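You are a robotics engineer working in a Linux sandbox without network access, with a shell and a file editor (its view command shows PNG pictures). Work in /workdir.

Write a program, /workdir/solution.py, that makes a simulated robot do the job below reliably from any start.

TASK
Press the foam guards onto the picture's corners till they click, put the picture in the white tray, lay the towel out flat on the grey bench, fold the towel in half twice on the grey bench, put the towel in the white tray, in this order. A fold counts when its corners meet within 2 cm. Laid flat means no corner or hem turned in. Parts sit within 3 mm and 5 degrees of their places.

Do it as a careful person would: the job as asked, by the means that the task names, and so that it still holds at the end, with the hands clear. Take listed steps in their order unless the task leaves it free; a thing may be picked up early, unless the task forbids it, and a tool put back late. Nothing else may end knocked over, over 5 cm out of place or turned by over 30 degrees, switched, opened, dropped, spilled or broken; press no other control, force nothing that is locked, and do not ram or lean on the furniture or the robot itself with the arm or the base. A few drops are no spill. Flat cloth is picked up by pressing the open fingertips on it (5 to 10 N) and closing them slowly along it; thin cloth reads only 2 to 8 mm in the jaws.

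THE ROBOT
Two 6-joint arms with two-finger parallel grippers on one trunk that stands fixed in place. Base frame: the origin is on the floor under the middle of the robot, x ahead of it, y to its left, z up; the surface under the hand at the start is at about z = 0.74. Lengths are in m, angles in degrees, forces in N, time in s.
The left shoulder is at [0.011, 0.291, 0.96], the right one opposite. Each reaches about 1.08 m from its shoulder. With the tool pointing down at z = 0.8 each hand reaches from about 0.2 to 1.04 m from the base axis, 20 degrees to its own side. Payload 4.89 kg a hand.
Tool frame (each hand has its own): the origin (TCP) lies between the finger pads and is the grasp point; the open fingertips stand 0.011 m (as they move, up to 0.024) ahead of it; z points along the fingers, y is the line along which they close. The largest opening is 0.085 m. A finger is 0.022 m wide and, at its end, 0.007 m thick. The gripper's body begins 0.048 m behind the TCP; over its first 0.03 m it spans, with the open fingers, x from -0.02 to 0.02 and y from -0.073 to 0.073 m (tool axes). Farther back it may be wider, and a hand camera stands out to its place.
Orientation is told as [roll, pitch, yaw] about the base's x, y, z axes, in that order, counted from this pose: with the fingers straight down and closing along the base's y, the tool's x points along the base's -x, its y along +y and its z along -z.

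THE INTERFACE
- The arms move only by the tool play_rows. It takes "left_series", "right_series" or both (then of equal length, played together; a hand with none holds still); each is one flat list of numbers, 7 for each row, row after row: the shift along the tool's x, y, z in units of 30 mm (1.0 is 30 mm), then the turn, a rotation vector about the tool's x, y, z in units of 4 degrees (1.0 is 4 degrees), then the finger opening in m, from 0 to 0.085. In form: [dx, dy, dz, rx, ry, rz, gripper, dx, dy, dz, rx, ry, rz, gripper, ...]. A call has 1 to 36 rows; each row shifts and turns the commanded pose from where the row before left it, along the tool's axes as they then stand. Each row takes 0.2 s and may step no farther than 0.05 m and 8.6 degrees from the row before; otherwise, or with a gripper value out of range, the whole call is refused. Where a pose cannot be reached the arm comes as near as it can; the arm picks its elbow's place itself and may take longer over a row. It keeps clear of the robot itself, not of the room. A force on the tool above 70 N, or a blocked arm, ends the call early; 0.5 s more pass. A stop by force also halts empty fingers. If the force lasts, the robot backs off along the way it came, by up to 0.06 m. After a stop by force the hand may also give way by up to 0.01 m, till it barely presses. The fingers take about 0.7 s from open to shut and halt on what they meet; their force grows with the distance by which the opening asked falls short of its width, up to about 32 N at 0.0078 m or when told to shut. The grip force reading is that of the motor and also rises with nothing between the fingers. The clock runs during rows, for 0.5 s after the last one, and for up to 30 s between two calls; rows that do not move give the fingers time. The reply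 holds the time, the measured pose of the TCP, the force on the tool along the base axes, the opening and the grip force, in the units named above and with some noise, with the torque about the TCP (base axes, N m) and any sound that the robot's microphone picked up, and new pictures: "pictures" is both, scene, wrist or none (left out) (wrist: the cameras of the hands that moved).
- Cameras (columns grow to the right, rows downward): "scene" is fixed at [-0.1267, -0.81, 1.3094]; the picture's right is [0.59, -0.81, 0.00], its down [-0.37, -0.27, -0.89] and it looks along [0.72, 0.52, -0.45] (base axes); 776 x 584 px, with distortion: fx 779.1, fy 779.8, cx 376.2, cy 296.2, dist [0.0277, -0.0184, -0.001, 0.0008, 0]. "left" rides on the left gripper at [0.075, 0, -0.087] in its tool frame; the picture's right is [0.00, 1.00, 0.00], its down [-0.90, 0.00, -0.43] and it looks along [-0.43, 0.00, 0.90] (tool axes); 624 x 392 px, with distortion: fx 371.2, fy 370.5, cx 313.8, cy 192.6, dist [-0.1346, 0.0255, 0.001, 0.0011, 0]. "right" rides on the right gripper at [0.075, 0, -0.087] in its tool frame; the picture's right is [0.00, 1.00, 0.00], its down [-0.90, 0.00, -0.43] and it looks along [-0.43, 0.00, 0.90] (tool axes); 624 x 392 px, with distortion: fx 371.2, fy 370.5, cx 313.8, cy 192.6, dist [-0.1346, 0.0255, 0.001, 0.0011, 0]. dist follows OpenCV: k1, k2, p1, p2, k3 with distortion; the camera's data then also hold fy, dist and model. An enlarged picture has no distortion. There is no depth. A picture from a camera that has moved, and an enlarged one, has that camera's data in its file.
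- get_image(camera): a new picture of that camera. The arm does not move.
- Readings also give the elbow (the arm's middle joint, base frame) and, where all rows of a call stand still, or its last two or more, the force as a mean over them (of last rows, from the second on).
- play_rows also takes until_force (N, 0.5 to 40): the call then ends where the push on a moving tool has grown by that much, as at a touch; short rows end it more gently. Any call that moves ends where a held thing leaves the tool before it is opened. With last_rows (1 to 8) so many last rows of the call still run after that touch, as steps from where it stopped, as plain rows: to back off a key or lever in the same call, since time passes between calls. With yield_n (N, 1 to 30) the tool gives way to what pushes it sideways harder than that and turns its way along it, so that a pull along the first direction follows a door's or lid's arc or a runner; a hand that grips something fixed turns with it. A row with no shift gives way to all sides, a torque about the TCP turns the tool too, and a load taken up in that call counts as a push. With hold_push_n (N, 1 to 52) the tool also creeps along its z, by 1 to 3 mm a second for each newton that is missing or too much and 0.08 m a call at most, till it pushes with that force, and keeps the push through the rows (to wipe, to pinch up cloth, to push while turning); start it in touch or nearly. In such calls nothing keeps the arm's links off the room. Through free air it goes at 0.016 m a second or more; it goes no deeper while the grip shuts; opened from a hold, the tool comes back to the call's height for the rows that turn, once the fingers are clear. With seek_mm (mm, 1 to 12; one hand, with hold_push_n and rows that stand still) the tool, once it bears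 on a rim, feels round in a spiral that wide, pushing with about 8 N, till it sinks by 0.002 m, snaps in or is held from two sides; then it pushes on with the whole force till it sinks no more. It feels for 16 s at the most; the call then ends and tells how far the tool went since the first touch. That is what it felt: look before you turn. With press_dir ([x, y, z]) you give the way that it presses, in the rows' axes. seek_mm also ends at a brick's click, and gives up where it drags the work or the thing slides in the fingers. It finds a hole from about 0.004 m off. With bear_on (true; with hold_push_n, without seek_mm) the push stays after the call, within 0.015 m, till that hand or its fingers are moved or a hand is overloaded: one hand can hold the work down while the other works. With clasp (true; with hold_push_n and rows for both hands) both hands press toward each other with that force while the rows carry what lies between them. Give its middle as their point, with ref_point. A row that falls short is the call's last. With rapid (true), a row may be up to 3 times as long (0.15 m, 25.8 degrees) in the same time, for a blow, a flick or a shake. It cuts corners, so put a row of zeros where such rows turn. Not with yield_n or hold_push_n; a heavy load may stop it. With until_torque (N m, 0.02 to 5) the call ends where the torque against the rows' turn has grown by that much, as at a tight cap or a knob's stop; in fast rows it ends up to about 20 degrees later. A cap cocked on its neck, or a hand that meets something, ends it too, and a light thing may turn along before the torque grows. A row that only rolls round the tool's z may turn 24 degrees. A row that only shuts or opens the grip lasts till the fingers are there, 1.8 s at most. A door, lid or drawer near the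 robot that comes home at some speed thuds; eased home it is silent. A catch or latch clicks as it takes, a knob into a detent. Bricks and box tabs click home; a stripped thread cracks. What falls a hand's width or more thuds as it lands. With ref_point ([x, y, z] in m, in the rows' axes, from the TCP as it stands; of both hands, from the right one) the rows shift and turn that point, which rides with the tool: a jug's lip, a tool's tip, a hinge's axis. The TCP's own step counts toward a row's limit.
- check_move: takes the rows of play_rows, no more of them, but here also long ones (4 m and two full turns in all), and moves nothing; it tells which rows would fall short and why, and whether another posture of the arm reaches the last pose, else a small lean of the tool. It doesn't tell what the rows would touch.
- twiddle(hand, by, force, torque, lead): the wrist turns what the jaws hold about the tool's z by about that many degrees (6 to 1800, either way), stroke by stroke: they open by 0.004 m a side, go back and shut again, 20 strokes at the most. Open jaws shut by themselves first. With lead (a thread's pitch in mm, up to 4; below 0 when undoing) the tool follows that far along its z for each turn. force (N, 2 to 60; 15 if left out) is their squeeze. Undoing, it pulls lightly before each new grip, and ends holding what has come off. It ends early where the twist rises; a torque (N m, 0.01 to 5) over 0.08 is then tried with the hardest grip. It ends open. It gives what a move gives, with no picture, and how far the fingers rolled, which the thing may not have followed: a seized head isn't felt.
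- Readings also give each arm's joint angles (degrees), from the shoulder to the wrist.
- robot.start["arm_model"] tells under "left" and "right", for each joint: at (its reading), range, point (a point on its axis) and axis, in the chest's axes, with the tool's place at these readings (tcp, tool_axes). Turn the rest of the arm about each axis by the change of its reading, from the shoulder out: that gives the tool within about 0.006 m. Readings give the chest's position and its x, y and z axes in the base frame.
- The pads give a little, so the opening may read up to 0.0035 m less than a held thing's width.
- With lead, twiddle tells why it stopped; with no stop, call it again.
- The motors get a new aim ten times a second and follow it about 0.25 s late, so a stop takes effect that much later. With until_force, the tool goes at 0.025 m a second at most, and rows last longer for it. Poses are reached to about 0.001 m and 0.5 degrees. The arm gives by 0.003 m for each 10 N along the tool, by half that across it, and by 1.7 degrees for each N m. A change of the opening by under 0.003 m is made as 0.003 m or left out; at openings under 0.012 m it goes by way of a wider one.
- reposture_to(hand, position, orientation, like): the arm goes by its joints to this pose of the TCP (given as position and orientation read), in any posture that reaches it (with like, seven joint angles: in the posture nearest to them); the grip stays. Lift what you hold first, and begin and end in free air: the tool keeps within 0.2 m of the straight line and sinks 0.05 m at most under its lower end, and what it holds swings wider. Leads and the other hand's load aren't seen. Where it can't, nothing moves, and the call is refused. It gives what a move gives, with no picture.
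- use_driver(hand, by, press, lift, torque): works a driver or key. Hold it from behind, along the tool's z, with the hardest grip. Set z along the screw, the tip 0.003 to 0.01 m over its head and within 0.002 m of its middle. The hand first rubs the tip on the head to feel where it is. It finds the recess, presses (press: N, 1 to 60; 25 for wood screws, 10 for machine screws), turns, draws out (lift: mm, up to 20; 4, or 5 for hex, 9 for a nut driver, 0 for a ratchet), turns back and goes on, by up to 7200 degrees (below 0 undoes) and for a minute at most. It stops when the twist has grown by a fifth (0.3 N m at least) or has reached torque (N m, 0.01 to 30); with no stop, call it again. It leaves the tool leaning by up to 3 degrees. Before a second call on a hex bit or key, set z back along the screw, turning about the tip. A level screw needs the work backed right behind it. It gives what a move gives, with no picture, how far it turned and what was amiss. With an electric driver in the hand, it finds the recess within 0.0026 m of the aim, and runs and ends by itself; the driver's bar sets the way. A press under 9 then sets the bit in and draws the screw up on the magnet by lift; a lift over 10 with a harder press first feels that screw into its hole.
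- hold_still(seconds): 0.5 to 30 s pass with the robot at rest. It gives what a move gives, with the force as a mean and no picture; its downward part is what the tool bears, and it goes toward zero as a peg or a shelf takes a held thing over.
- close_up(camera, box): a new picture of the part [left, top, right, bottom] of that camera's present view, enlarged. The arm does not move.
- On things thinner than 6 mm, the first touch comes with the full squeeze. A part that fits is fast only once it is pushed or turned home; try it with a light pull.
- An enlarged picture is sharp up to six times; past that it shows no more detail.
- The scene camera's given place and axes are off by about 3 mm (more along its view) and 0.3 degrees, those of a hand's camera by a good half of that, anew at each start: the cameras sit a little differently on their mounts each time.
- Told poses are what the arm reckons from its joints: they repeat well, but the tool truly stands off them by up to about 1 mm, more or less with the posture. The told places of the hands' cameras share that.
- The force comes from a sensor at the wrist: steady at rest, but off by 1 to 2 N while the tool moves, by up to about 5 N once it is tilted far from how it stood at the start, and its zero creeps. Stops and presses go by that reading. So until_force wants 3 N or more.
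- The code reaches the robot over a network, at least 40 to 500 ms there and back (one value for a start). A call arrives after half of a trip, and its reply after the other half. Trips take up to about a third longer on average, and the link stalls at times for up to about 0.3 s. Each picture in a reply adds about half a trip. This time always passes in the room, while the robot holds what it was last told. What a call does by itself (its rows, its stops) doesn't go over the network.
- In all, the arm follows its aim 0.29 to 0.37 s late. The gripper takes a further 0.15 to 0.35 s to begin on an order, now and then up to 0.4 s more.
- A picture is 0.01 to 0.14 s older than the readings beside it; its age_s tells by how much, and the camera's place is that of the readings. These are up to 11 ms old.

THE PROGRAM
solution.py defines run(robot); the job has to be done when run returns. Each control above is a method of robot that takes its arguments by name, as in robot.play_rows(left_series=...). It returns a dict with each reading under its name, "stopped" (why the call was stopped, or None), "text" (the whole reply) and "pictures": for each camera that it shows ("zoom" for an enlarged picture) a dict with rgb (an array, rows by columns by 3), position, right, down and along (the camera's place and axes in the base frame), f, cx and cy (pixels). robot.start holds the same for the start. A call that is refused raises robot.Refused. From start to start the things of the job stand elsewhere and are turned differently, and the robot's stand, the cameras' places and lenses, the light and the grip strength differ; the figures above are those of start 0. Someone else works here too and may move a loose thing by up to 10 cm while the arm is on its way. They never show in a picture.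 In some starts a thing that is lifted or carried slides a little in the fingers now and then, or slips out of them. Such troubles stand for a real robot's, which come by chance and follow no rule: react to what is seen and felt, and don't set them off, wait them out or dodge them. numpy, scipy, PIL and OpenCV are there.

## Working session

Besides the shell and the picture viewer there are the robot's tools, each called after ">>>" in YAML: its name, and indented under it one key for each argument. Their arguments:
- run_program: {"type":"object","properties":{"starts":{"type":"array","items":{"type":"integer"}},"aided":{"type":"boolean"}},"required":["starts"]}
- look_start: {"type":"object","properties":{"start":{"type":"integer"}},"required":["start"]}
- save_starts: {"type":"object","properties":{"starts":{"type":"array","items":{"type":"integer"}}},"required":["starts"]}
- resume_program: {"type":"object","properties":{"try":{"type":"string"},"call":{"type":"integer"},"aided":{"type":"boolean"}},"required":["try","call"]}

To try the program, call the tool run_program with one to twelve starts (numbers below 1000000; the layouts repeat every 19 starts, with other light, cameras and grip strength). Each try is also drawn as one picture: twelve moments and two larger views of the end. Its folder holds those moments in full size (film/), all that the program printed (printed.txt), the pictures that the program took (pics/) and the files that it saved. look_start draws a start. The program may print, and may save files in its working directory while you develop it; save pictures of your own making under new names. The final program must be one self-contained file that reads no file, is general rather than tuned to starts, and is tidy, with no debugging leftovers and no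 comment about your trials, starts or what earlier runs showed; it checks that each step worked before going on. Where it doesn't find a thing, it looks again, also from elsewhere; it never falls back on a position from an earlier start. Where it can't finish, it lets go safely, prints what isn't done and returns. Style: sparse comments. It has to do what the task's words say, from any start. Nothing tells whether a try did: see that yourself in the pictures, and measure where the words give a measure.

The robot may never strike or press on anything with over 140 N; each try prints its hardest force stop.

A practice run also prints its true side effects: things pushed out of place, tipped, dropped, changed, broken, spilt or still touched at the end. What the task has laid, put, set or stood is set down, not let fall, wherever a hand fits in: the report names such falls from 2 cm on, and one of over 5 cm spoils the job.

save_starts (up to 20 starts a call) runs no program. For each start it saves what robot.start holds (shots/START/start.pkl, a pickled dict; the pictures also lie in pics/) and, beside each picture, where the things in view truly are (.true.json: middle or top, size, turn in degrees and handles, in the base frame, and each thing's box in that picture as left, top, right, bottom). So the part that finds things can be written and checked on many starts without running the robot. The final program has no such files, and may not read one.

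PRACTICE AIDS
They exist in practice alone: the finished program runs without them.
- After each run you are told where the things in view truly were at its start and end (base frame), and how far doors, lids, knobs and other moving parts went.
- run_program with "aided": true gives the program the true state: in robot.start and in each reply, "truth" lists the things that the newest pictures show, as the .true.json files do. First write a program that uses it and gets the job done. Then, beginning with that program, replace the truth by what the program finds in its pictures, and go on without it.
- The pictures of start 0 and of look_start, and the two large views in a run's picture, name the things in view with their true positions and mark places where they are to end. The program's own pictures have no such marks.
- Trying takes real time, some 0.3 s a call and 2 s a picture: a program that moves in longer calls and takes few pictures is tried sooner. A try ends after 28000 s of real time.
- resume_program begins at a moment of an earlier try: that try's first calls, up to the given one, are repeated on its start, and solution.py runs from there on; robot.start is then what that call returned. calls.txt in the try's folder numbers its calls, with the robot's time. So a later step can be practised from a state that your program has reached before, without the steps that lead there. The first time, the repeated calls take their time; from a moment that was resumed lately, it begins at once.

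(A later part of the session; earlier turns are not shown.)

>>> run_program:
  starts: [2,3,4,5,11,12,13,14,15,16,17,6]
  aided: true

```text
start 2: the program ran to its end; ended at 133 s after 64 calls; force stops 1, the hardest at 70 N; side effects: picture guard0 is still touched; picture: runs/029_start2/film.png
truly, at the start (base frame, m): corner guard middle [0.655, 0.179, 0.763], turned 177.0 degrees; corner guard middle [0.651, 0.103, 0.763], turned 177.0 degrees; corner guard middle [0.555, 0.184, 0.763], turned 177.0 degrees; corner guard middle [0.551, 0.108, 0.763], turned 177.0 degrees; picture middle [0.595, -0.022, 0.764], turned 177.0 degrees; white tray top [0.458, -0.547, 0.744], turned -91.0 degrees; towel middle [0.43, -0.212, 0.763], its own corners [[0.391, -0.238, 0.743], [0.492, -0.301, 0.743], [0.443, -0.078, 0.743], [0.292, -0.238, 0.743]], 25% lying open; grey bench top [0.67, -0.27, 0.74], turned -90.0 degrees; picture board middle [0.599, 0.056, 0.749], turned 177.0 degrees; white tray middle [0.458, -0.547, 0.767], turned -91.0 degrees
truly, at the end (base frame, m): corner guard middle [0.35, 0.543, 1.021], turned -180.0 degrees; corner guard middle [0.652, 0.105, 0.763], turned 179.0 degrees; corner guard middle [0.555, 0.184, 0.763], turned 177.0 degrees; corner guard middle [0.552, 0.108, 0.763], turned 177.0 degrees; picture middle [0.595, -0.023, 0.764], turned 177.0 degrees; white tray top [0.458, -0.547, 0.744], turned -91.0 degrees; towel middle [0.43, -0.212, 0.763], its own corners [[0.391, -0.238, 0.743], [0.492, -0.301, 0.743], [0.443, -0.078, 0.743], [0.292, -0.238, 0.743]], 25% lying open; grey bench top [0.67, -0.27, 0.74], turned -90.0 degrees; white tray middle [0.458, -0.547, 0.767], turned -91.0 degrees
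FAIL not all guards clicked on

start 3: the program ran to its end; ended at 475 s after 149 calls; force stops 0; side effects: none; picture: runs/029_start3/film.png
truly, at the start (base frame, m): corner guard middle [0.686, -0.038, 0.763], turned 10.0 degrees; corner guard middle [0.673, 0.037, 0.763], turned 10.0 degrees; corner guard middle [0.784, -0.022, 0.763], turned 10.0 degrees; corner guard middle [0.772, 0.053, 0.763], turned 10.0 degrees; picture middle [0.701, 0.171, 0.764], turned 10.0 degrees; white tray top [0.612, -0.447, 0.744], turned -73.0 degrees; towel middle [0.555, -0.164, 0.762], its own corners [[0.523, -0.2, 0.743], [0.628, -0.254, 0.743], [0.55, -0.016, 0.744], [0.426, -0.171, 0.743]], 27% lying open; grey bench top [0.82, -0.17, 0.74], turned -90.0 degrees; white tray middle [0.612, -0.447, 0.767], turned -73.0 degrees; picture board middle [0.714, 0.094, 0.749], turned 10.0 degrees
truly, at the end (base frame, m): corner guard middle [0.563, -0.508, 0.763], turned 17.0 degrees; corner guard middle [0.536, -0.418, 0.763], turned -73.0 degrees; picture middle [0.613, -0.444, 0.754], turned 17.0 degrees; towel middle [0.632, -0.438, 0.78], its own corners [[0.505, -0.406, 0.776], [0.524, -0.418, 0.778], [0.532, -0.412, 0.775], [0.506, -0.416, 0.789]], 27% lying open; grey bench top [0.82, -0.17, 0.74], turned -90.0 degrees; white tray middle [0.612, -0.447, 0.767], turned -73.0 degrees

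start 4: the program ran to its end; ended at 655 s after 197 calls; force stops 0; side effects: none; picture: runs/029_start4/film.png
truly, at the start (base frame, m): corner guard middle [0.615, 0.127, 0.763], turned 158.0 degrees; corner guard middle [0.587, 0.057, 0.763], turned 158.0 degrees; corner guard middle [0.522, 0.164, 0.763], turned 158.0 degrees; corner guard middle [0.494, 0.094, 0.763], turned 158.0 degrees; picture middle [0.493, -0.043, 0.764], turned 158.0 degrees; white tray top [0.462, -0.509, 0.744], turned -82.0 degrees; towel middle [0.474, -0.196, 0.767], its own corners [[0.445, -0.234, 0.743], [0.557, -0.266, 0.743], [0.457, -0.049, 0.764], [0.359, -0.257, 0.743]], 26% lying open; grey bench top [0.67, -0.27, 0.74], turned -90.0 degrees; picture board middle [0.522, 0.029, 0.749], turned 158.0 degrees; white tray middle [0.462, -0.509, 0.767], turned -82.0 degrees
truly, at the end (base frame, m): corner guard middle [0.404, -0.563, 0.763], turned 8.0 degrees; corner guard middle [0.391, -0.47, 0.763], turned -83.0 degrees; corner guard middle [0.536, -0.545, 0.763], turned 98.0 degrees; corner guard middle [0.524, -0.453, 0.763], turned -172.0 degrees; picture middle [0.464, -0.508, 0.754], turned 8.0 degrees; white tray top [0.462, -0.509, 0.744], turned -82.0 degrees; towel middle [0.578, -0.176, 0.749], its own corners [[0.473, -0.116, 0.761], [0.487, -0.322, 0.75], [0.804, -0.231, 0.743], [0.663, 0.03, 0.748]], 62% lying open; grey bench top [0.67, -0.27, 0.74], turned -90.0 degrees; white tray middle [0.462, -0.509, 0.767], turned -82.0 degrees
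FAIL the towel does not lie flat

start 5: the program ran to its end; ended at 686 s after 198 calls; force stops 0; side effects: none; picture: runs/029_start5/film.png
truly, at the start (base frame, m): corner guard middle [0.463, 0.211, 0.763], turned -170.0 degrees; corner guard middle [0.476, 0.136, 0.763], turned -170.0 degrees; corner guard middle [0.365, 0.193, 0.763], turned -170.0 degrees; corner guard middle [0.378, 0.118, 0.763], turned -170.0 degrees; picture middle [0.45, 0.001, 0.764], turned -170.0 degrees; towel middle [0.518, -0.137, 0.764], its own corners [[0.483, -0.169, 0.743], [0.591, -0.216, 0.743], [0.51, 0.013, 0.776], [0.382, -0.175, 0.743]], 26% lying open; grey bench top [0.67, -0.17, 0.74], turned -90.0 degrees; picture board middle [0.436, 0.078, 0.749], turned -170.0 degrees; white tray middle [0.474, -0.424, 0.767], turned -111.0 degrees; orange t-shirt middle [0.671, -0.77, 0.772], its own corners (two of the hem, then the upper outer ends) [[0.586, -0.785, 0.742], [0.663, -0.767, 0.741], [0.719, -0.869, 0.741], [0.614, -0.696, 0.741]], the middle of its top edge [0.761, -0.798, 0.742], 20% lying open
truly, at the end (base frame, m): corner guard middle [0.552, -0.408, 0.763], turned 159.0 degrees; corner guard middle [0.518, -0.495, 0.763], turned 69.0 degrees; corner guard middle [0.427, -0.36, 0.763], turned -112.0 degrees; corner guard middle [0.393, -0.447, 0.763], turned -21.0 degrees; picture middle [0.473, -0.428, 0.754], turned 159.0 degrees; white tray top [0.474, -0.424, 0.744], turned -111.0 degrees; towel middle [0.574, -0.12, 0.749], its own corners [[0.804, -0.185, 0.744], [0.681, 0.08, 0.743], [0.468, -0.095, 0.764], [0.397, -0.268, 0.743]], 69% lying open; grey bench top [0.67, -0.17, 0.74], turned -90.0 degrees; white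 tray middle [0.474, -0.424, 0.767], turned -111.0 degrees
FAIL the towel does not lie flat

start 11: the program ran to its end; ended at 707 s after 223 calls; force stops 0; side effects: none; picture: runs/029_start11/film.png
truly, at the start (base frame, m): corner guard middle [0.498, 0.147, 0.763], turned 157.0 degrees; corner guard middle [0.468, 0.077, 0.763], turned 157.0 degrees; corner guard middle [0.406, 0.186, 0.763], turned 157.0 degrees; corner guard middle [0.376, 0.116, 0.763], turned 157.0 degrees; picture middle [0.373, -0.022, 0.764], turned 157.0 degrees; white tray top [0.384, -0.571, 0.744], turned -85.0 degrees; towel middle [0.403, -0.203, 0.762], its own corners [[0.361, -0.231, 0.743], [0.444, -0.314, 0.745], [0.453, -0.077, 0.761], [0.258, -0.195, 0.744]], 29% lying open; grey bench top [0.62, -0.22, 0.74], turned -90.0 degrees; white tray middle [0.384, -0.571, 0.767], turned -85.0 degrees; picture board middle [0.403, 0.05, 0.749], turned 157.0 degrees
truly, at the end (base frame, m): corner guard middle [0.326, -0.624, 0.762], turned 6.0 degrees; corner guard middle [0.317, -0.531, 0.763], turned -85.0 degrees; corner guard middle [0.459, -0.611, 0.763], turned 96.0 degrees; corner guard middle [0.45, -0.518, 0.763], turned -175.0 degrees; picture middle [0.388, -0.571, 0.754], turned 6.0 degrees; white tray top [0.384, -0.571, 0.744], turned -85.0 degrees; towel middle [0.553, -0.099, 0.745], its own corners [[0.759, -0.231, 0.744], [0.74, 0.067, 0.745], [0.445, 0.018, 0.757], [0.43, -0.265, 0.751]], 86% lying open; grey bench top [0.62, -0.22, 0.74], turned -90.0 degrees; picture board middle [0.322, 0.085, 0.749], turned 160.0 degrees; white tray middle [0.384, -0.571, 0.767], turned -85.0 degrees
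FAIL the towel does not lie flat
FAIL the board was not found

start 12: the program ran to its end; ended at 798 s after 207 calls; force stops 1, the hardest at 70 N; side effects: none; picture: runs/029_start12/film.png
truly, at the start (base frame, m): corner guard middle [0.459, 0.083, 0.763], turned -92.0 degrees; corner guard middle [0.535, 0.08, 0.763], turned -92.0 degrees; corner guard middle [0.456, -0.017, 0.763], turned -92.0 degrees; corner guard middle [0.532, -0.02, 0.763], turned -92.0 degrees; picture middle [0.661, 0.027, 0.764], turned -92.0 degrees; white tray top [0.453, -0.557, 0.744], turned -85.0 degrees; towel middle [0.501, -0.225, 0.76], its own corners [[0.439, -0.261, 0.743], [0.547, -0.334, 0.743], [0.541, -0.101, 0.744], [0.355, -0.209, 0.745]], 31% lying open; grey bench top [0.67, -0.32, 0.74], turned -90.0 degrees; white tray middle [0.453, -0.557, 0.767], turned -85.0 degrees; picture board middle [0.583, 0.029, 0.749], turned -92.0 degrees
truly, at the end (base frame, m): corner guard middle [0.513, -0.502, 0.763], turned -175.0 degrees; corner guard middle [0.521, -0.595, 0.763], turned 94.0 degrees; corner guard middle [0.38, -0.514, 0.763], turned -85.0 degrees; corner guard middle [0.388, -0.607, 0.763], turned 6.0 degrees; picture middle [0.45, -0.554, 0.754], turned -175.0 degrees; white tray top [0.453, -0.557, 0.744], turned -85.0 degrees; towel middle [0.58, -0.134, 0.753], its own corners [[0.81, -0.199, 0.744], [0.755, -0.082, 0.743], [0.465, -0.086, 0.757], [0.397, -0.259, 0.745]], 50% lying open; grey bench top [0.67, -0.32, 0.74], turned -90.0 degrees; white tray middle [0.453, -0.557, 0.767], turned -85.0 degrees
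FAIL the towel does not lie flat

start 13: the program ran to its end; ended at 477 s after 148 calls; force stops 1, the hardest at 70 N; side effects: none; picture: runs/029_start13/film.png
truly, at the start (base frame, m): corner guard middle [0.661, -0.162, 0.763], turned 41.0 degrees; corner guard middle [0.612, -0.104, 0.763], turned 41.0 degrees; corner guard middle [0.737, -0.097, 0.763], turned 41.0 degrees; corner guard middle [0.688, -0.039, 0.763], turned 41.0 degrees; picture middle [0.566, 0.026, 0.764], turned 41.0 degrees; white tray top [0.476, -0.569, 0.744], turned -107.0 degrees; towel middle [0.45, -0.219, 0.762], its own corners [[0.413, -0.249, 0.743], [0.517, -0.299, 0.743], [0.439, -0.072, 0.744], [0.314, -0.239, 0.743]], 27% lying open; grey bench top [0.67, -0.32, 0.74], turned -90.0 degrees; white tray middle [0.476, -0.569, 0.767], turned -107.0 degrees; picture board middle [0.617, -0.034, 0.749], turned 41.0 degrees
truly, at the end (base frame, m): corner guard middle [0.526, -0.632, 0.763], turned 73.0 degrees; corner guard middle [0.553, -0.542, 0.763], turned 164.0 degrees; picture middle [0.475, -0.568, 0.754], turned -16.0 degrees; white tray top [0.476, -0.569, 0.744], turned -107.0 degrees; towel middle [0.439, -0.559, 0.783], its own corners [[0.53, -0.656, 0.78], [0.528, -0.638, 0.775], [0.457, -0.592, 0.755], [0.545, -0.646, 0.785]], 25% lying open; grey bench top [0.67, -0.32, 0.74], turned -90.0 degrees; white tray middle [0.476, -0.569, 0.767], turned -107.0 degrees

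start 14: the program ran to its end; ended at 483 s after 140 calls; force stops 1, the hardest at 70 N; side effects: none; picture: runs/029_start14/film.png
truly, at the start (base frame, m): corner guard middle [0.509, 0.252, 0.763], turned -81.0 degrees; corner guard middle [0.584, 0.263, 0.763], turned -81.0 degrees; corner guard middle [0.525, 0.153, 0.763], turned -81.0 degrees; corner guard middle [0.6, 0.165, 0.763], turned -81.0 degrees; picture middle [0.718, 0.234, 0.764], turned -81.0 degrees; towel middle [0.461, -0.009, 0.761], its own corners [[0.4, -0.034, 0.743], [0.51, -0.11, 0.743], [0.515, 0.109, 0.776], [0.309, 0.013, 0.744]], 30% lying open; grey bench top [0.67, -0.12, 0.74], turned -90.0 degrees; picture board middle [0.641, 0.222, 0.749], turned -81.0 degrees; white tray middle [0.473, -0.414, 0.767], turned -62.0 degrees
truly, at the end (base frame, m): corner guard middle [0.505, -0.343, 0.763], turned -151.0 degrees; corner guard middle [0.55, -0.426, 0.763], turned 119.0 degrees; picture middle [0.469, -0.416, 0.754], turned -152.0 degrees; white tray top [0.473, -0.414, 0.744], turned -62.0 degrees; towel middle [0.444, -0.433, 0.784], its own corners [[0.577, -0.442, 0.778], [0.567, -0.428, 0.775], [0.44, -0.495, 0.775], [0.581, -0.418, 0.781]], 24% lying open; grey bench top [0.67, -0.12, 0.74], turned -90.0 degrees; white tray middle [0.473, -0.414, 0.767], turned -62.0 degrees; orange t-shirt middle [0.671, -0.721, 0.772], its own corners (two of the hem, then the upper outer ends) [[0.586, -0.735, 0.742], [0.663, -0.717, 0.741], [0.719, -0.819, 0.741], [0.614, -0.647, 0.741]], the middle of its top edge [0.761, -0.749, 0.742], 20% lying open

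start 15: the program ran to its end; ended at 722 s after 211 calls; force stops 1, the hardest at 70 N; side effects: none; picture: runs/029_start15/film.png
truly, at the start (base frame, m): corner guard middle [0.329, -0.026, 0.763], turned 3.0 degrees; corner guard middle [0.325, 0.05, 0.763], turned 3.0 degrees; corner guard middle [0.425, 0.056, 0.763], turned 1.0 degrees; picture middle [0.368, 0.18, 0.764], turned 3.0 degrees; towel middle [0.417, -0.109, 0.764], its own corners [[0.39, -0.147, 0.743], [0.498, -0.189, 0.743], [0.403, 0.029, 0.757], [0.276, -0.16, 0.745]], 29% lying open; grey bench top [0.62, -0.17, 0.74], turned -90.0 degrees; picture board middle [0.372, 0.102, 0.749], turned 3.0 degrees; white tray middle [0.398, -0.476, 0.767], turned -92.0 degrees
truly, at the end (base frame, m): corner guard middle [0.33, -0.514, 0.762], turned -2.0 degrees; corner guard middle [0.334, -0.421, 0.763], turned -92.0 degrees; corner guard middle [0.464, -0.52, 0.763], turned 88.0 degrees; corner guard middle [0.468, -0.427, 0.763], turned 178.0 degrees; picture middle [0.399, -0.471, 0.754], turned -2.0 degrees; white tray top [0.398, -0.476, 0.744], turned -92.0 degrees; towel middle [0.562, -0.115, 0.748], its own corners [[0.769, -0.235, 0.744], [0.73, 0.06, 0.744], [0.433, -0.056, 0.763], [0.44, -0.261, 0.75]], 72% lying open; grey bench top [0.62, -0.17, 0.74], turned -90.0 degrees; white tray middle [0.398, -0.476, 0.767], turned -92.0 degrees; orange t-shirt middle [0.621, -0.77, 0.772], its own corners (two of the hem, then the upper outer ends) [[0.536, -0.785, 0.742], [0.613, -0.767, 0.741], [0.669, -0.869, 0.741], [0.564, -0.696, 0.741]], the middle of its top edge [0.711, -0.798, 0.742], 20% lying open
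FAIL the towel does not lie flat

start 16: the program ran to its end; ended at 463 s after 144 calls; force stops 0; side effects: none; picture: runs/029_start16/film.png
truly, at the start (base frame, m): corner guard middle [0.379, -0.089, 0.763], turned -4.0 degrees; corner guard middle [0.384, -0.013, 0.763], turned -4.0 degrees; corner guard middle [0.479, -0.095, 0.763], turned -4.0 degrees; corner guard middle [0.484, -0.02, 0.763], turned -4.0 degrees; picture middle [0.442, 0.111, 0.764], turned -4.0 degrees; white tray top [0.478, -0.543, 0.744], turned -68.0 degrees; towel middle [0.503, -0.222, 0.76], its own corners [[0.477, -0.264, 0.743], [0.588, -0.299, 0.744], [0.503, -0.093, 0.783], [0.355, -0.272, 0.743]], 30% lying open; grey bench top [0.67, -0.27, 0.74], turned -90.0 degrees; picture board middle [0.437, 0.033, 0.749], turned -4.0 degrees; white tray middle [0.478, -0.543, 0.767], turned -68.0 degrees
truly, at the end (base frame, m): corner guard middle [0.521, -0.471, 0.763], turned -158.0 degrees; corner guard middle [0.556, -0.557, 0.763], turned 111.0 degrees; corner guard middle [0.397, -0.522, 0.763], turned -68.0 degrees; picture middle [0.477, -0.54, 0.754], turned -158.0 degrees; white tray top [0.478, -0.543, 0.744], turned -68.0 degrees; towel middle [0.455, -0.55, 0.779], its own corners [[0.575, -0.576, 0.782], [0.565, -0.566, 0.776], [0.552, -0.566, 0.775], [0.581, -0.557, 0.779]], 25% lying open; grey bench top [0.67, -0.27, 0.74], turned -90.0 degrees; white tray middle [0.478, -0.543, 0.767], turned -68.0 degrees

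start 17: the program ran to its end; ended at 249 s after 65 calls; force stops 0; side effects: none; picture: runs/029_start17/film.png
truly, at the start (base frame, m): corner guard middle [0.446, 0.277, 0.763], turned -109.0 degrees; corner guard middle [0.518, 0.252, 0.763], turned -109.0 degrees; corner guard middle [0.414, 0.183, 0.763], turned -109.0 degrees; corner guard middle [0.486, 0.158, 0.763], turned -109.0 degrees; picture middle [0.623, 0.163, 0.764], turned -109.0 degrees; white tray top [0.389, -0.459, 0.744], turned -99.0 degrees; towel middle [0.48, -0.1, 0.762], its own corners [[0.441, -0.124, 0.743], [0.53, -0.2, 0.743], [0.506, 0.046, 0.744], [0.349, -0.087, 0.743]], 27% lying open; grey bench top [0.62, -0.17, 0.74], turned -90.0 degrees; picture board middle [0.549, 0.189, 0.749], turned -109.0 degrees; white tray middle [0.389, -0.459, 0.767], turned -99.0 degrees
truly, at the end (base frame, m): corner guard middle [0.599, 0.247, 0.773], turned -110.0 degrees; corner guard middle [0.686, 0.214, 0.773], turned 159.0 degrees; corner guard middle [0.495, 0.14, 0.779], turned -19.0 degrees; corner guard middle [0.481, 0.164, 0.763], turned -110.0 degrees; picture middle [0.619, 0.168, 0.764], turned -111.0 degrees; white tray top [0.389, -0.459, 0.744], turned -99.0 degrees; towel middle [0.48, -0.1, 0.762], its own corners [[0.441, -0.124, 0.743], [0.53, -0.2, 0.743], [0.506, 0.046, 0.744], [0.349, -0.087, 0.743]], 27% lying open; grey bench top [0.62, -0.17, 0.74], turned -90.0 degrees; white tray middle [0.389, -0.459, 0.767], turned -99.0 degrees; orange t-shirt middle [0.621, -0.771, 0.772], its own corners (two of the hem, then the upper outer ends) [[0.536, -0.785, 0.742], [0.613, -0.767, 0.741], [0.669, -0.869, 0.741], [0.564, -0.697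, 0.741]], the middle of its top edge [0.711, -0.799, 0.742], 20% lying open
FAIL no loose guard was found

start 6: the program ran to its end; ended at 636 s after 189 calls; force stops 0; side effects: none; picture: runs/029_start6/film.png
truly, at the start (base frame, m): corner guard middle [0.568, 0.107, 0.763], turned -18.0 degrees; corner guard middle [0.591, 0.18, 0.763], turned -18.0 degrees; corner guard middle [0.663, 0.077, 0.763], turned -18.0 degrees; corner guard middle [0.687, 0.149, 0.763], turned -18.0 degrees; picture middle [0.678, 0.286, 0.764], turned -18.0 degrees; white tray top [0.483, -0.477, 0.744], turned -90.0 degrees; towel middle [0.454, -0.053, 0.762], its own corners [[0.417, -0.078, 0.743], [0.511, -0.146, 0.743], [0.489, 0.087, 0.743], [0.315, -0.033, 0.743]], 26% lying open; grey bench top [0.72, -0.12, 0.74], turned -90.0 degrees; picture board middle [0.654, 0.212, 0.749], turned -18.0 degrees; white tray middle [0.483, -0.477, 0.767], turned -90.0 degrees
truly, at the end (base frame, m): corner guard middle [0.551, -0.425, 0.762], turned -179.0 degrees; corner guard middle [0.552, -0.519, 0.763], turned 90.0 degrees; corner guard middle [0.417, -0.427, 0.763], turned -89.0 degrees; corner guard middle [0.418, -0.521, 0.763], turned 1.0 degrees; picture middle [0.484, -0.473, 0.754], turned -179.0 degrees; white tray top [0.483, -0.477, 0.744], turned -90.0 degrees; towel middle [0.588, -0.042, 0.748], its own corners [[0.782, -0.184, 0.743], [0.711, -0.026, 0.75], [0.499, 0.063, 0.743], [0.366, -0.152, 0.743]], 74% lying open; grey bench top [0.72, -0.12, 0.74], turned -90.0 degrees; white tray middle [0.483, -0.477, 0.767], turned -90.0 degrees
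FAIL the towel does not lie flat
```

```bash
cd /workdir; ls runs | tail -15; wc -l dev/*.py; cat dev/build.sh dev/lab.sh
```

```text
028_start15
028_start2
028_start9
029_start11
029_start12
029_start13
029_start14
029_start15
029_start16
029_start17
029_start2
029_start3
029_start4
029_start5
029_start6
    54 dev/base.py
    39 dev/cam.py
   107 dev/cloth.py
    34 dev/data.py
    45 dev/debug.py
    30 dev/e1.py
    89 dev/e10.py
    30 dev/e11.py
    11 dev/e12.py
    38 dev/e13.py
    35 dev/e14.py
    36 dev/e15.py
    17 dev/e16.py
     5 dev/e17.py
    17 dev/e18.py
    15 dev/e19.py
    19 dev/e2.py
    33 dev/e3.py
     6 dev/e4.py
    35 dev/e5.py
    23 dev/e6.py
    34 dev/e7.py
    44 dev/e8.py
    82 dev/e9.py
    43 dev/exp.py
    33 dev/fake.py
    21 dev/kcheck.py
    56 dev/kin.py
    76 dev/lab.py
    25 dev/layouts.py
    14 dev/main.py
    13 dev/mont.py
   118 dev/rig.py
   383 dev/rigid.py
    56 dev/scout.py
   187 dev/see.py
   214 dev/soft.py
    78 dev/things.py
    11 dev/util.py
  2206 total
#!/bin/bash
# build.sh [final]
cd /workdir/dev
parts="base kin rig see things cloth scout rigid soft main"
python3 - "$1" $parts <<'P'
import sys,os,re
final=sys.argv[1]=='final'; out=[]
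for p in sys.argv[2:]:
    if os.path.exists(p+'.py'): out.append(open(p+'.py').read().strip('\n'))
    if p=='base' and not final: out.append(open('debug.py').read().strip('\n'))
s='\n\n\n'.join(out)+'\n'
if final: s=''.join(l for l in s.splitlines(True) if not l.rstrip().endswith('#D'))
open('/workdir/solution.py','w').write(s)
P
python3 -m py_compile /workdir/solution.py && wc -l /workdir/solution.py
#!/bin/bash
cd /workdir/dev; for p in base debug kin rig see things cloth scout rigid soft $*; do cat $p.py; echo; echo; done > ../solution.py; python3 -m py_compile ../solution.py
```

```bash
cd /workdir; cat dev/base.py dev/debug.py dev/kin.py dev/rig.py
```

```text
import itertools
import math

import cv2
import numpy as np
from scipy.ndimage import distance_transform_edt, gaussian_filter1d, map_coordinates, minimum_filter1d
from scipy.spatial.transform import Rotation as Rot

HOME = np.diag([-1.0, 1.0, -1.0])
X, Y, UP = np.eye(3)
OPEN = 0.085
HANDS = ('left', 'right')
SIDE = {'left': 1.0, 'right': -1.0}
OTHER = {'left': 'right', 'right': 'left'}
LENS = np.array([0.075, 0, -0.087])


def unit(v):
    v = np.asarray(v, float)
    return v / (np.linalg.norm(v) + 1e-12)


def wrap(a, period=360.0):
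    return (a + period / 2) % period - period / 2


def heading(a):
    return np.array([math.cos(math.radians(a)), math.sin(math.radians(a)), 0.0])


def bearing(v):
    return math.degrees(math.atan2(v[1], v[0]))


def turn(axis, a):
    return Rot.from_rotvec(unit(axis) * math.radians(a)).as_matrix()


def down(yaw, pitch=0.0, roll=0.0):
    return Rot.from_euler('xyz', [roll, pitch, yaw], degrees=True).as_matrix() @ HOME


def at(p, z):
    return np.array([p[0], p[1], z], float)


def apart(a, b):
    return math.hypot(a[0] - b[0], a[1] - b[1])


def lean_and_yaw(R):
    axis = np.cross(-UP, R[:, 2])
    lean = unit(axis) * math.atan2(np.linalg.norm(axis), -R[2, 2])
    return lean, bearing(Rot.from_rotvec(-lean).apply(-R[:, 0]))
import json, time
np.set_printoptions(suppress=True, linewidth=200, legacy='1.25')
KNOWN = {}
def log(*a):
    with open('log.txt', 'a') as f: print('%6.1f' % KNOWN.get('t', 0), *a, file=f)
def absorb(r):
    KNOWN['t'] = r['t']; names = {}
    for t in r.get('truth') or []:
        t = dict(t)
        if t['name'] == 'picture board' and 'centre' not in t: t['centre'] = t['top']
        t.setdefault('centre', t.get('top')); names.setdefault(t['name'], []).append(t)
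    KNOWN.update(names)
    if names:
        with open('truth.jsonl', 'a') as f: f.write(json.dumps({'t': r['t'], 'n': KNOWN.get('n', 0), 'truth': r['truth']}) + '\n')
def trace(g, way, options):
    r = g.last; KNOWN['n'] = KNOWN.get('n', 0) + 1; absorb(r)
    extra = ' | '.join(l for l in r['text'].split('\n') if not l.startswith(('left_', 'right_', 'chest', 't:', 'left joints', 'right joints', 'stops so far', 'picture', 'truth', 'hardest press')))
    if extra and not ('until_force' in options and 'as much as was asked' in extra and 'heard' not in extra): log('  !', KNOWN['n'], extra[:230])
def miss(g, name, p, per=180):
    if name not in KNOWN: return '-'
    t = min(KNOWN[name], key=lambda t: apart(t['centre'], p)); c = t['centre']
    return '(%.1f %.1f %.1f)' % ((p[0] - c[0]) * 1000, (p[1] - c[1]) * 1000, wrap(p[2] - t['yaw'], per))
def fact(g, name):
    return [{k: v for k, v in t.items() if k in ('centre', 'yaw', 'tilt', 'foot_top_z')} for t in KNOWN.get(name, [])]
def mm(v): return (np.asarray(v)[..., :2] * 1000).round().astype(int).tolist()
def own():
    return np.array(KNOWN['towel'][0]['own_corners']) if 'towel' in KNOWN else np.zeros((4, 3))
def towel_fact():
    if 'towel' not in KNOWN: return '-'
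    t = KNOWN['towel'][0]; return 'open %.2f top %.3f' % (t['lies_open'], t['top_z'])
def spread(yaw=0):
    C = own(); k = np.argsort(C[:, 2]); return 'SPREAD %.0f' % (1000 * max(apart(a, b) for a in C for b in C)), 'REL', (((C[[1, 0, 3]] - C[2]) @ turn(UP, yaw)) * 1000).round().astype(int).tolist()
def nearguard(p):
    return min(KNOWN['corner guard'], key=lambda t: apart(t['centre'], p)) if 'corner guard' in KNOWN else None
def inhand(g, side):
    p, R = g.measured('left'); t = nearguard(p)
    if t is None: return '-'
    return 'inhand %s' % ((((np.array(t['centre']) - p) @ R) - (0.007, 0, GUARD_GRIP + 0.0095)) * 1000).round().astype(int).tolist()
def trueseat(frame, k):
    t = KNOWN['picture'][0]; return seat(np.array([*t['centre'][:2], frame[2] + wrap(t['yaw'] - frame[2], 180)]), k)
def seatmiss(frame, k):
    return mm(seat(frame, k) - trueseat(frame, k)) if 'picture' in KNOWN else '-'
def truemiss(k, frame):
    if 'picture' not in KNOWN: return '-'
    s = trueseat(frame, k); t = nearguard(s); return 'true', mm(np.array(t['centre']) - s), round(1000 * (t['centre'][2] - 0.773))
BASE = {h: np.array([0.06, 0.42 * SIDE[h], 0.96]) for h in HANDS}
SHELF_SETBACK, SHELF_UNDERSIDE, BENCH_DEPTH = 0.445, 1.35, 0.8
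PARK = {h: (np.array([0.36, 0.58 * SIDE[h], 1.05]), down(0)) for h in HANDS}


def norm(v):
    return np.linalg.norm(v, axis=-1, keepdims=True)


def dot(a, b):
    return np.sum(a * b, -1, keepdims=True)


def arm_shape(h, p, R):
    """For tool poses (N x 3, N x 3 x 3): the spare reach, the last joint's angle and capsules round the links."""
    s, shoulder = -SIDE[h], BASE[h]
    x, y, z = R[..., 0], R[..., 1], R[..., 2]
    wrist = p - 0.242 * z
    d = wrist - shoulder
    rho = np.maximum(np.hypot(d[:, 0], d[:, 1]), 0.135)
    a = np.arctan2(d[:, 1], d[:, 0]) - s * np.arcsin(0.134 / rho)
    f = np.stack([np.cos(a), np.sin(a), 0 * a], -1)
    n = np.cross(UP, f)
    u = np.cross(z, n)
    u /= norm(u) + 1e-9
    knuckle = wrist - 0.1 * u
    n = n * s
    span = knuckle - 0.134 * n - shoulder
    D = norm(span)
    slope = np.arctan2(span[:, 2:], dot(span, f)) + np.arccos(np.clip((0.425 ** 2 + D ** 2 - 0.392 ** 2) / (0.85 * D), -1, 1))
    elbow = shoulder + 0.425 * (np.cos(slope) * f + np.sin(slope) * UP)
    roll = np.degrees(np.arctan2(dot(np.cross(-x, u), z), dot(-x, u)))[:, 0]
    lens = p + 0.075 * x - 0.087 * z
    links = [(shoulder + 0.138 * n, elbow + 0.138 * n, 0.055), (shoulder - 0.1 * UP + 0 * n, shoulder + 0.138 * n, 0.06),
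             (elbow + 0.02 * n, elbow + 0.147 * n, 0.055), (elbow + 0.007 * n, knuckle - 0.127 * n, 0.04),
             (knuckle - 0.147 * n, knuckle, 0.04), (knuckle - 0.01 * u, wrist + 0.01 * u, 0.04),
             (wrist - 0.02 * z, p - 0.09 * z, 0.043), (lens, lens - 0.02 * x - 0.03 * z, 0.025),
             (p - 0.055 * z - 0.04 * y, p - 0.055 * z + 0.04 * y, 0.025), (p - 0.055 * z, p + 0.01 * z, 0.02)]
    return 0.817 - D[:, 0], roll, links


def capsule_gap(a, b):
    (p, p1, r), (q, q1, s) = a, b
    u, v, w = p1 - p, q1 - q, p - q
    uu, uv, vv, uw, vw = dot(u, u), dot(u, v), dot(v, v), dot(u, w), dot(v, w)
    i = np.clip((uv * vw - vv * uw) / (uu * vv - uv * uv + 1e-12), 0, 1)
    j = np.clip((uv * i + vw) / vv, 0, 1)
    i = np.clip((uv * j - uw) / uu, 0, 1)
    return norm(w + i * u - j * v)[:, 0] - r - s


def headroom(link, front):
    """How far a link stays from the shelf over the bench and from the wall behind it."""
    a, b, radius = link
    x, _, z = (a - front * X + np.linspace(0, 1, 5)[:, None, None] * (b - a)).T
    return np.minimum(np.maximum(SHELF_SETBACK - x, SHELF_UNDERSIDE - z), BENCH_DEPTH - x).min() - radius


class Rig:
    """Plays straight moves for one or both hands and keeps track of the commanded poses."""

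    def __init__(self, robot):
        self.robot = robot
        self.last = robot.start
        self.front = 0.2
        self.grip = {h: OPEN for h in HANDS}
        self.pos, self.rot, self.heard, self.cut = {}, {}, '', False
        for h in HANDS:
            self.pos[h], self.rot[h] = self.measured(h)

    def measured(self, h):
        o = self.last[h + '_orientation']
        return np.array(self.last[h + '_position'], float), down(o[2], o[1], o[0])

    def gap(self, h):
        return self.last[h + '_finger_gap']

    def squeeze(self, h):
        return self.last[h + '_finger_force']

    def force(self, h):
        return np.array(self.last[h + '_force'], float)

    def follow(self, h, slack):
        p, R = self.measured(h)
        push = -self.force(h) @ R[:, 2]
        if push > 3:
            p = p + 0.0003 * push * R[:, 2]
        if np.linalg.norm(p - self.pos[h]) > slack:
            self.pos[h] = p
        if Rot.from_matrix(R.T @ self.rot[h]).magnitude() > 8 * slack:
            self.rot[h] = R

    def path(self, legs, step):
        """A leg maps hands to (position, rotation, opening), None for no change, and may give 'rows' and 'step'."""
        hands = [h for h in HANDS if any(h in leg for leg in legs)]
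        way = {h: [(self.pos[h], self.rot[h], self.grip[h])] for h in hands}
        for leg in legs:
            n, spans = leg.get('rows', 1), {}
            for h in hands:
                p, R, _ = way[h][-1]
                q, S, grip = (a if b is None else b for a, b in zip(way[h][-1], (*leg.get(h, ()), None, None, None)))
                (lean, yaw), (lean1, yaw1) = lean_and_yaw(R), lean_and_yaw(S)
                roll = np.diff(arm_shape(h, np.array([p, q]), np.array([R, S]))[1])[0]
                spin = wrap(yaw1 - yaw)
                if abs(spin) > 30:
                    spin = roll + wrap(spin - roll)
                spans[h] = (p, q - p, lean, lean1 - lean, yaw, spin, grip)
                angle = math.degrees(np.linalg.norm(lean1 - lean))
                angle = math.sqrt(angle ** 2 + spin ** 2 + angle * abs(spin))
                n = max(n, math.ceil(np.linalg.norm(q - p) / leg.get('step', step)), math.ceil(angle / 8.0))
            for h, (p, dp, lean, dlean, yaw, spin, grip) in spans.items():
                for t in np.arange(1, n + 1) / n:
                    way[h].append((p + t * dp, Rot.from_rotvec(lean + t * dlean).as_matrix() @ down(yaw + t * spin), grip))
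        return way

    def go(self, *legs, step=0.045, pictures='none', **options):
        way = self.path(legs, step)
        total = len(next(iter(way.values()))) - 1
        for i in range(0, total, 36):
            end, series = min(i + 36, total), {}
            for h, poses in way.items():
                series[h + '_series'] = [
                    float(x) for (p, R, _), (q, S, grip) in zip(poses[i:end], poses[i + 1:end + 1])
                    for x in (*(R.T @ (q - p) / 0.03), *(Rot.from_matrix(R.T @ S).as_rotvec(degrees=True) / 4), grip)]
            self.last = self.robot.play_rows(pictures=pictures if end == total else 'none', **series, **options)
            self.heard += self.last['text']
            trace(self, way, options)  #D
            self.cut = bool(self.last['stopped']) or 'out of reach' in self.last['text']
            for h in way:
                self.pos[h], self.rot[h], self.grip[h] = way[h][end]
                self.follow(h, 0.0 if self.cut else 0.001 if 'hold_push_n' in options else 0.002)
            if self.cut:
                break
        return self.last

    def move(self, h, *way, **options):
        return self.go(*[{h: w} for w in way], **options)

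    def room(self, way):
        """The least margin along the poses to the arms' reach, wrist stops, own bases, the room and each other."""
        margin, links = 1.0, {}
        for h in HANDS:
            poses = way.get(h, [(self.pos[h], self.rot[h])])
            spare, roll, links[h] = arm_shape(h, np.array([w[0] for w in poses]), np.array([w[1] for w in poses]))
            if h in way:
                own = min(capsule_gap(a, b).min() for a in links[h][:2] for b in links[h][4:])
                margin = min(margin, spare.min() - 0.002, (173 - np.abs(roll).max()) / 1000, own - 0.055,
                             *(headroom(link, self.front) - 0.008 for link in links[h][3:]))
        return min(margin, min(capsule_gap(a, b).min() for a in links['left'] for b in links['right']) - 0.005)

    def ease(self, h, *poses):
        """The margin of one arm at these poses while the other is parked."""
        return self.room({h: poses, OTHER[h]: [PARK[OTHER[h]]]})

    def travel(self, goals, height=0.89, **options):
        """Goes up, over and down to the goals by the first route on which the arms have room."""
        rise = {h: (at(self.pos[h], max(self.pos[h][2], height)),) for h in HANDS if self.pos[h][2] < height and h in goals}
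        over = {h: (at(p, max(p[2], height)), *rest) for h, (p, *rest) in goals.items()}
        aside = [leg for h in HANDS if h not in goals for leg in ({h: (at(self.pos[h], max(self.pos[h][2], 0.95)),)}, {h: PARK[h]})]
        midway = {h: (at((0.52, 0.3 * SIDE[h]), over[h][0][2]), None, *goals[h][2:]) for h in goals}
        singly = [{h: over[h]} for h in goals]
        routes = [[over], aside[:1] + [dict(over, **aside[1])] if aside else singly, aside + singly[::-1],
                  aside + [midway, over], aside + [midway] + singly, aside + [midway] + singly[::-1]]
        best = (-9, None)
        for route in routes:
            legs = [rise] * bool(rise) + route + [goals] * any(p[2] < height for p, *_ in goals.values())
            margin = self.room({h: poses[1:] for h, poses in self.path(legs, 0.045).items()})
            if margin > best[0] + 0.003:
                best = (margin, legs)
            if best[0] >= 0:
                break
        if best[0] < 0: log('tight route %.3f' % best[0], {h: goals[h][0].round(2) for h in goals})  #D
        return self.go(*best[1], *[{h: () for h in goals}] * ('pictures' in options), **options)
```

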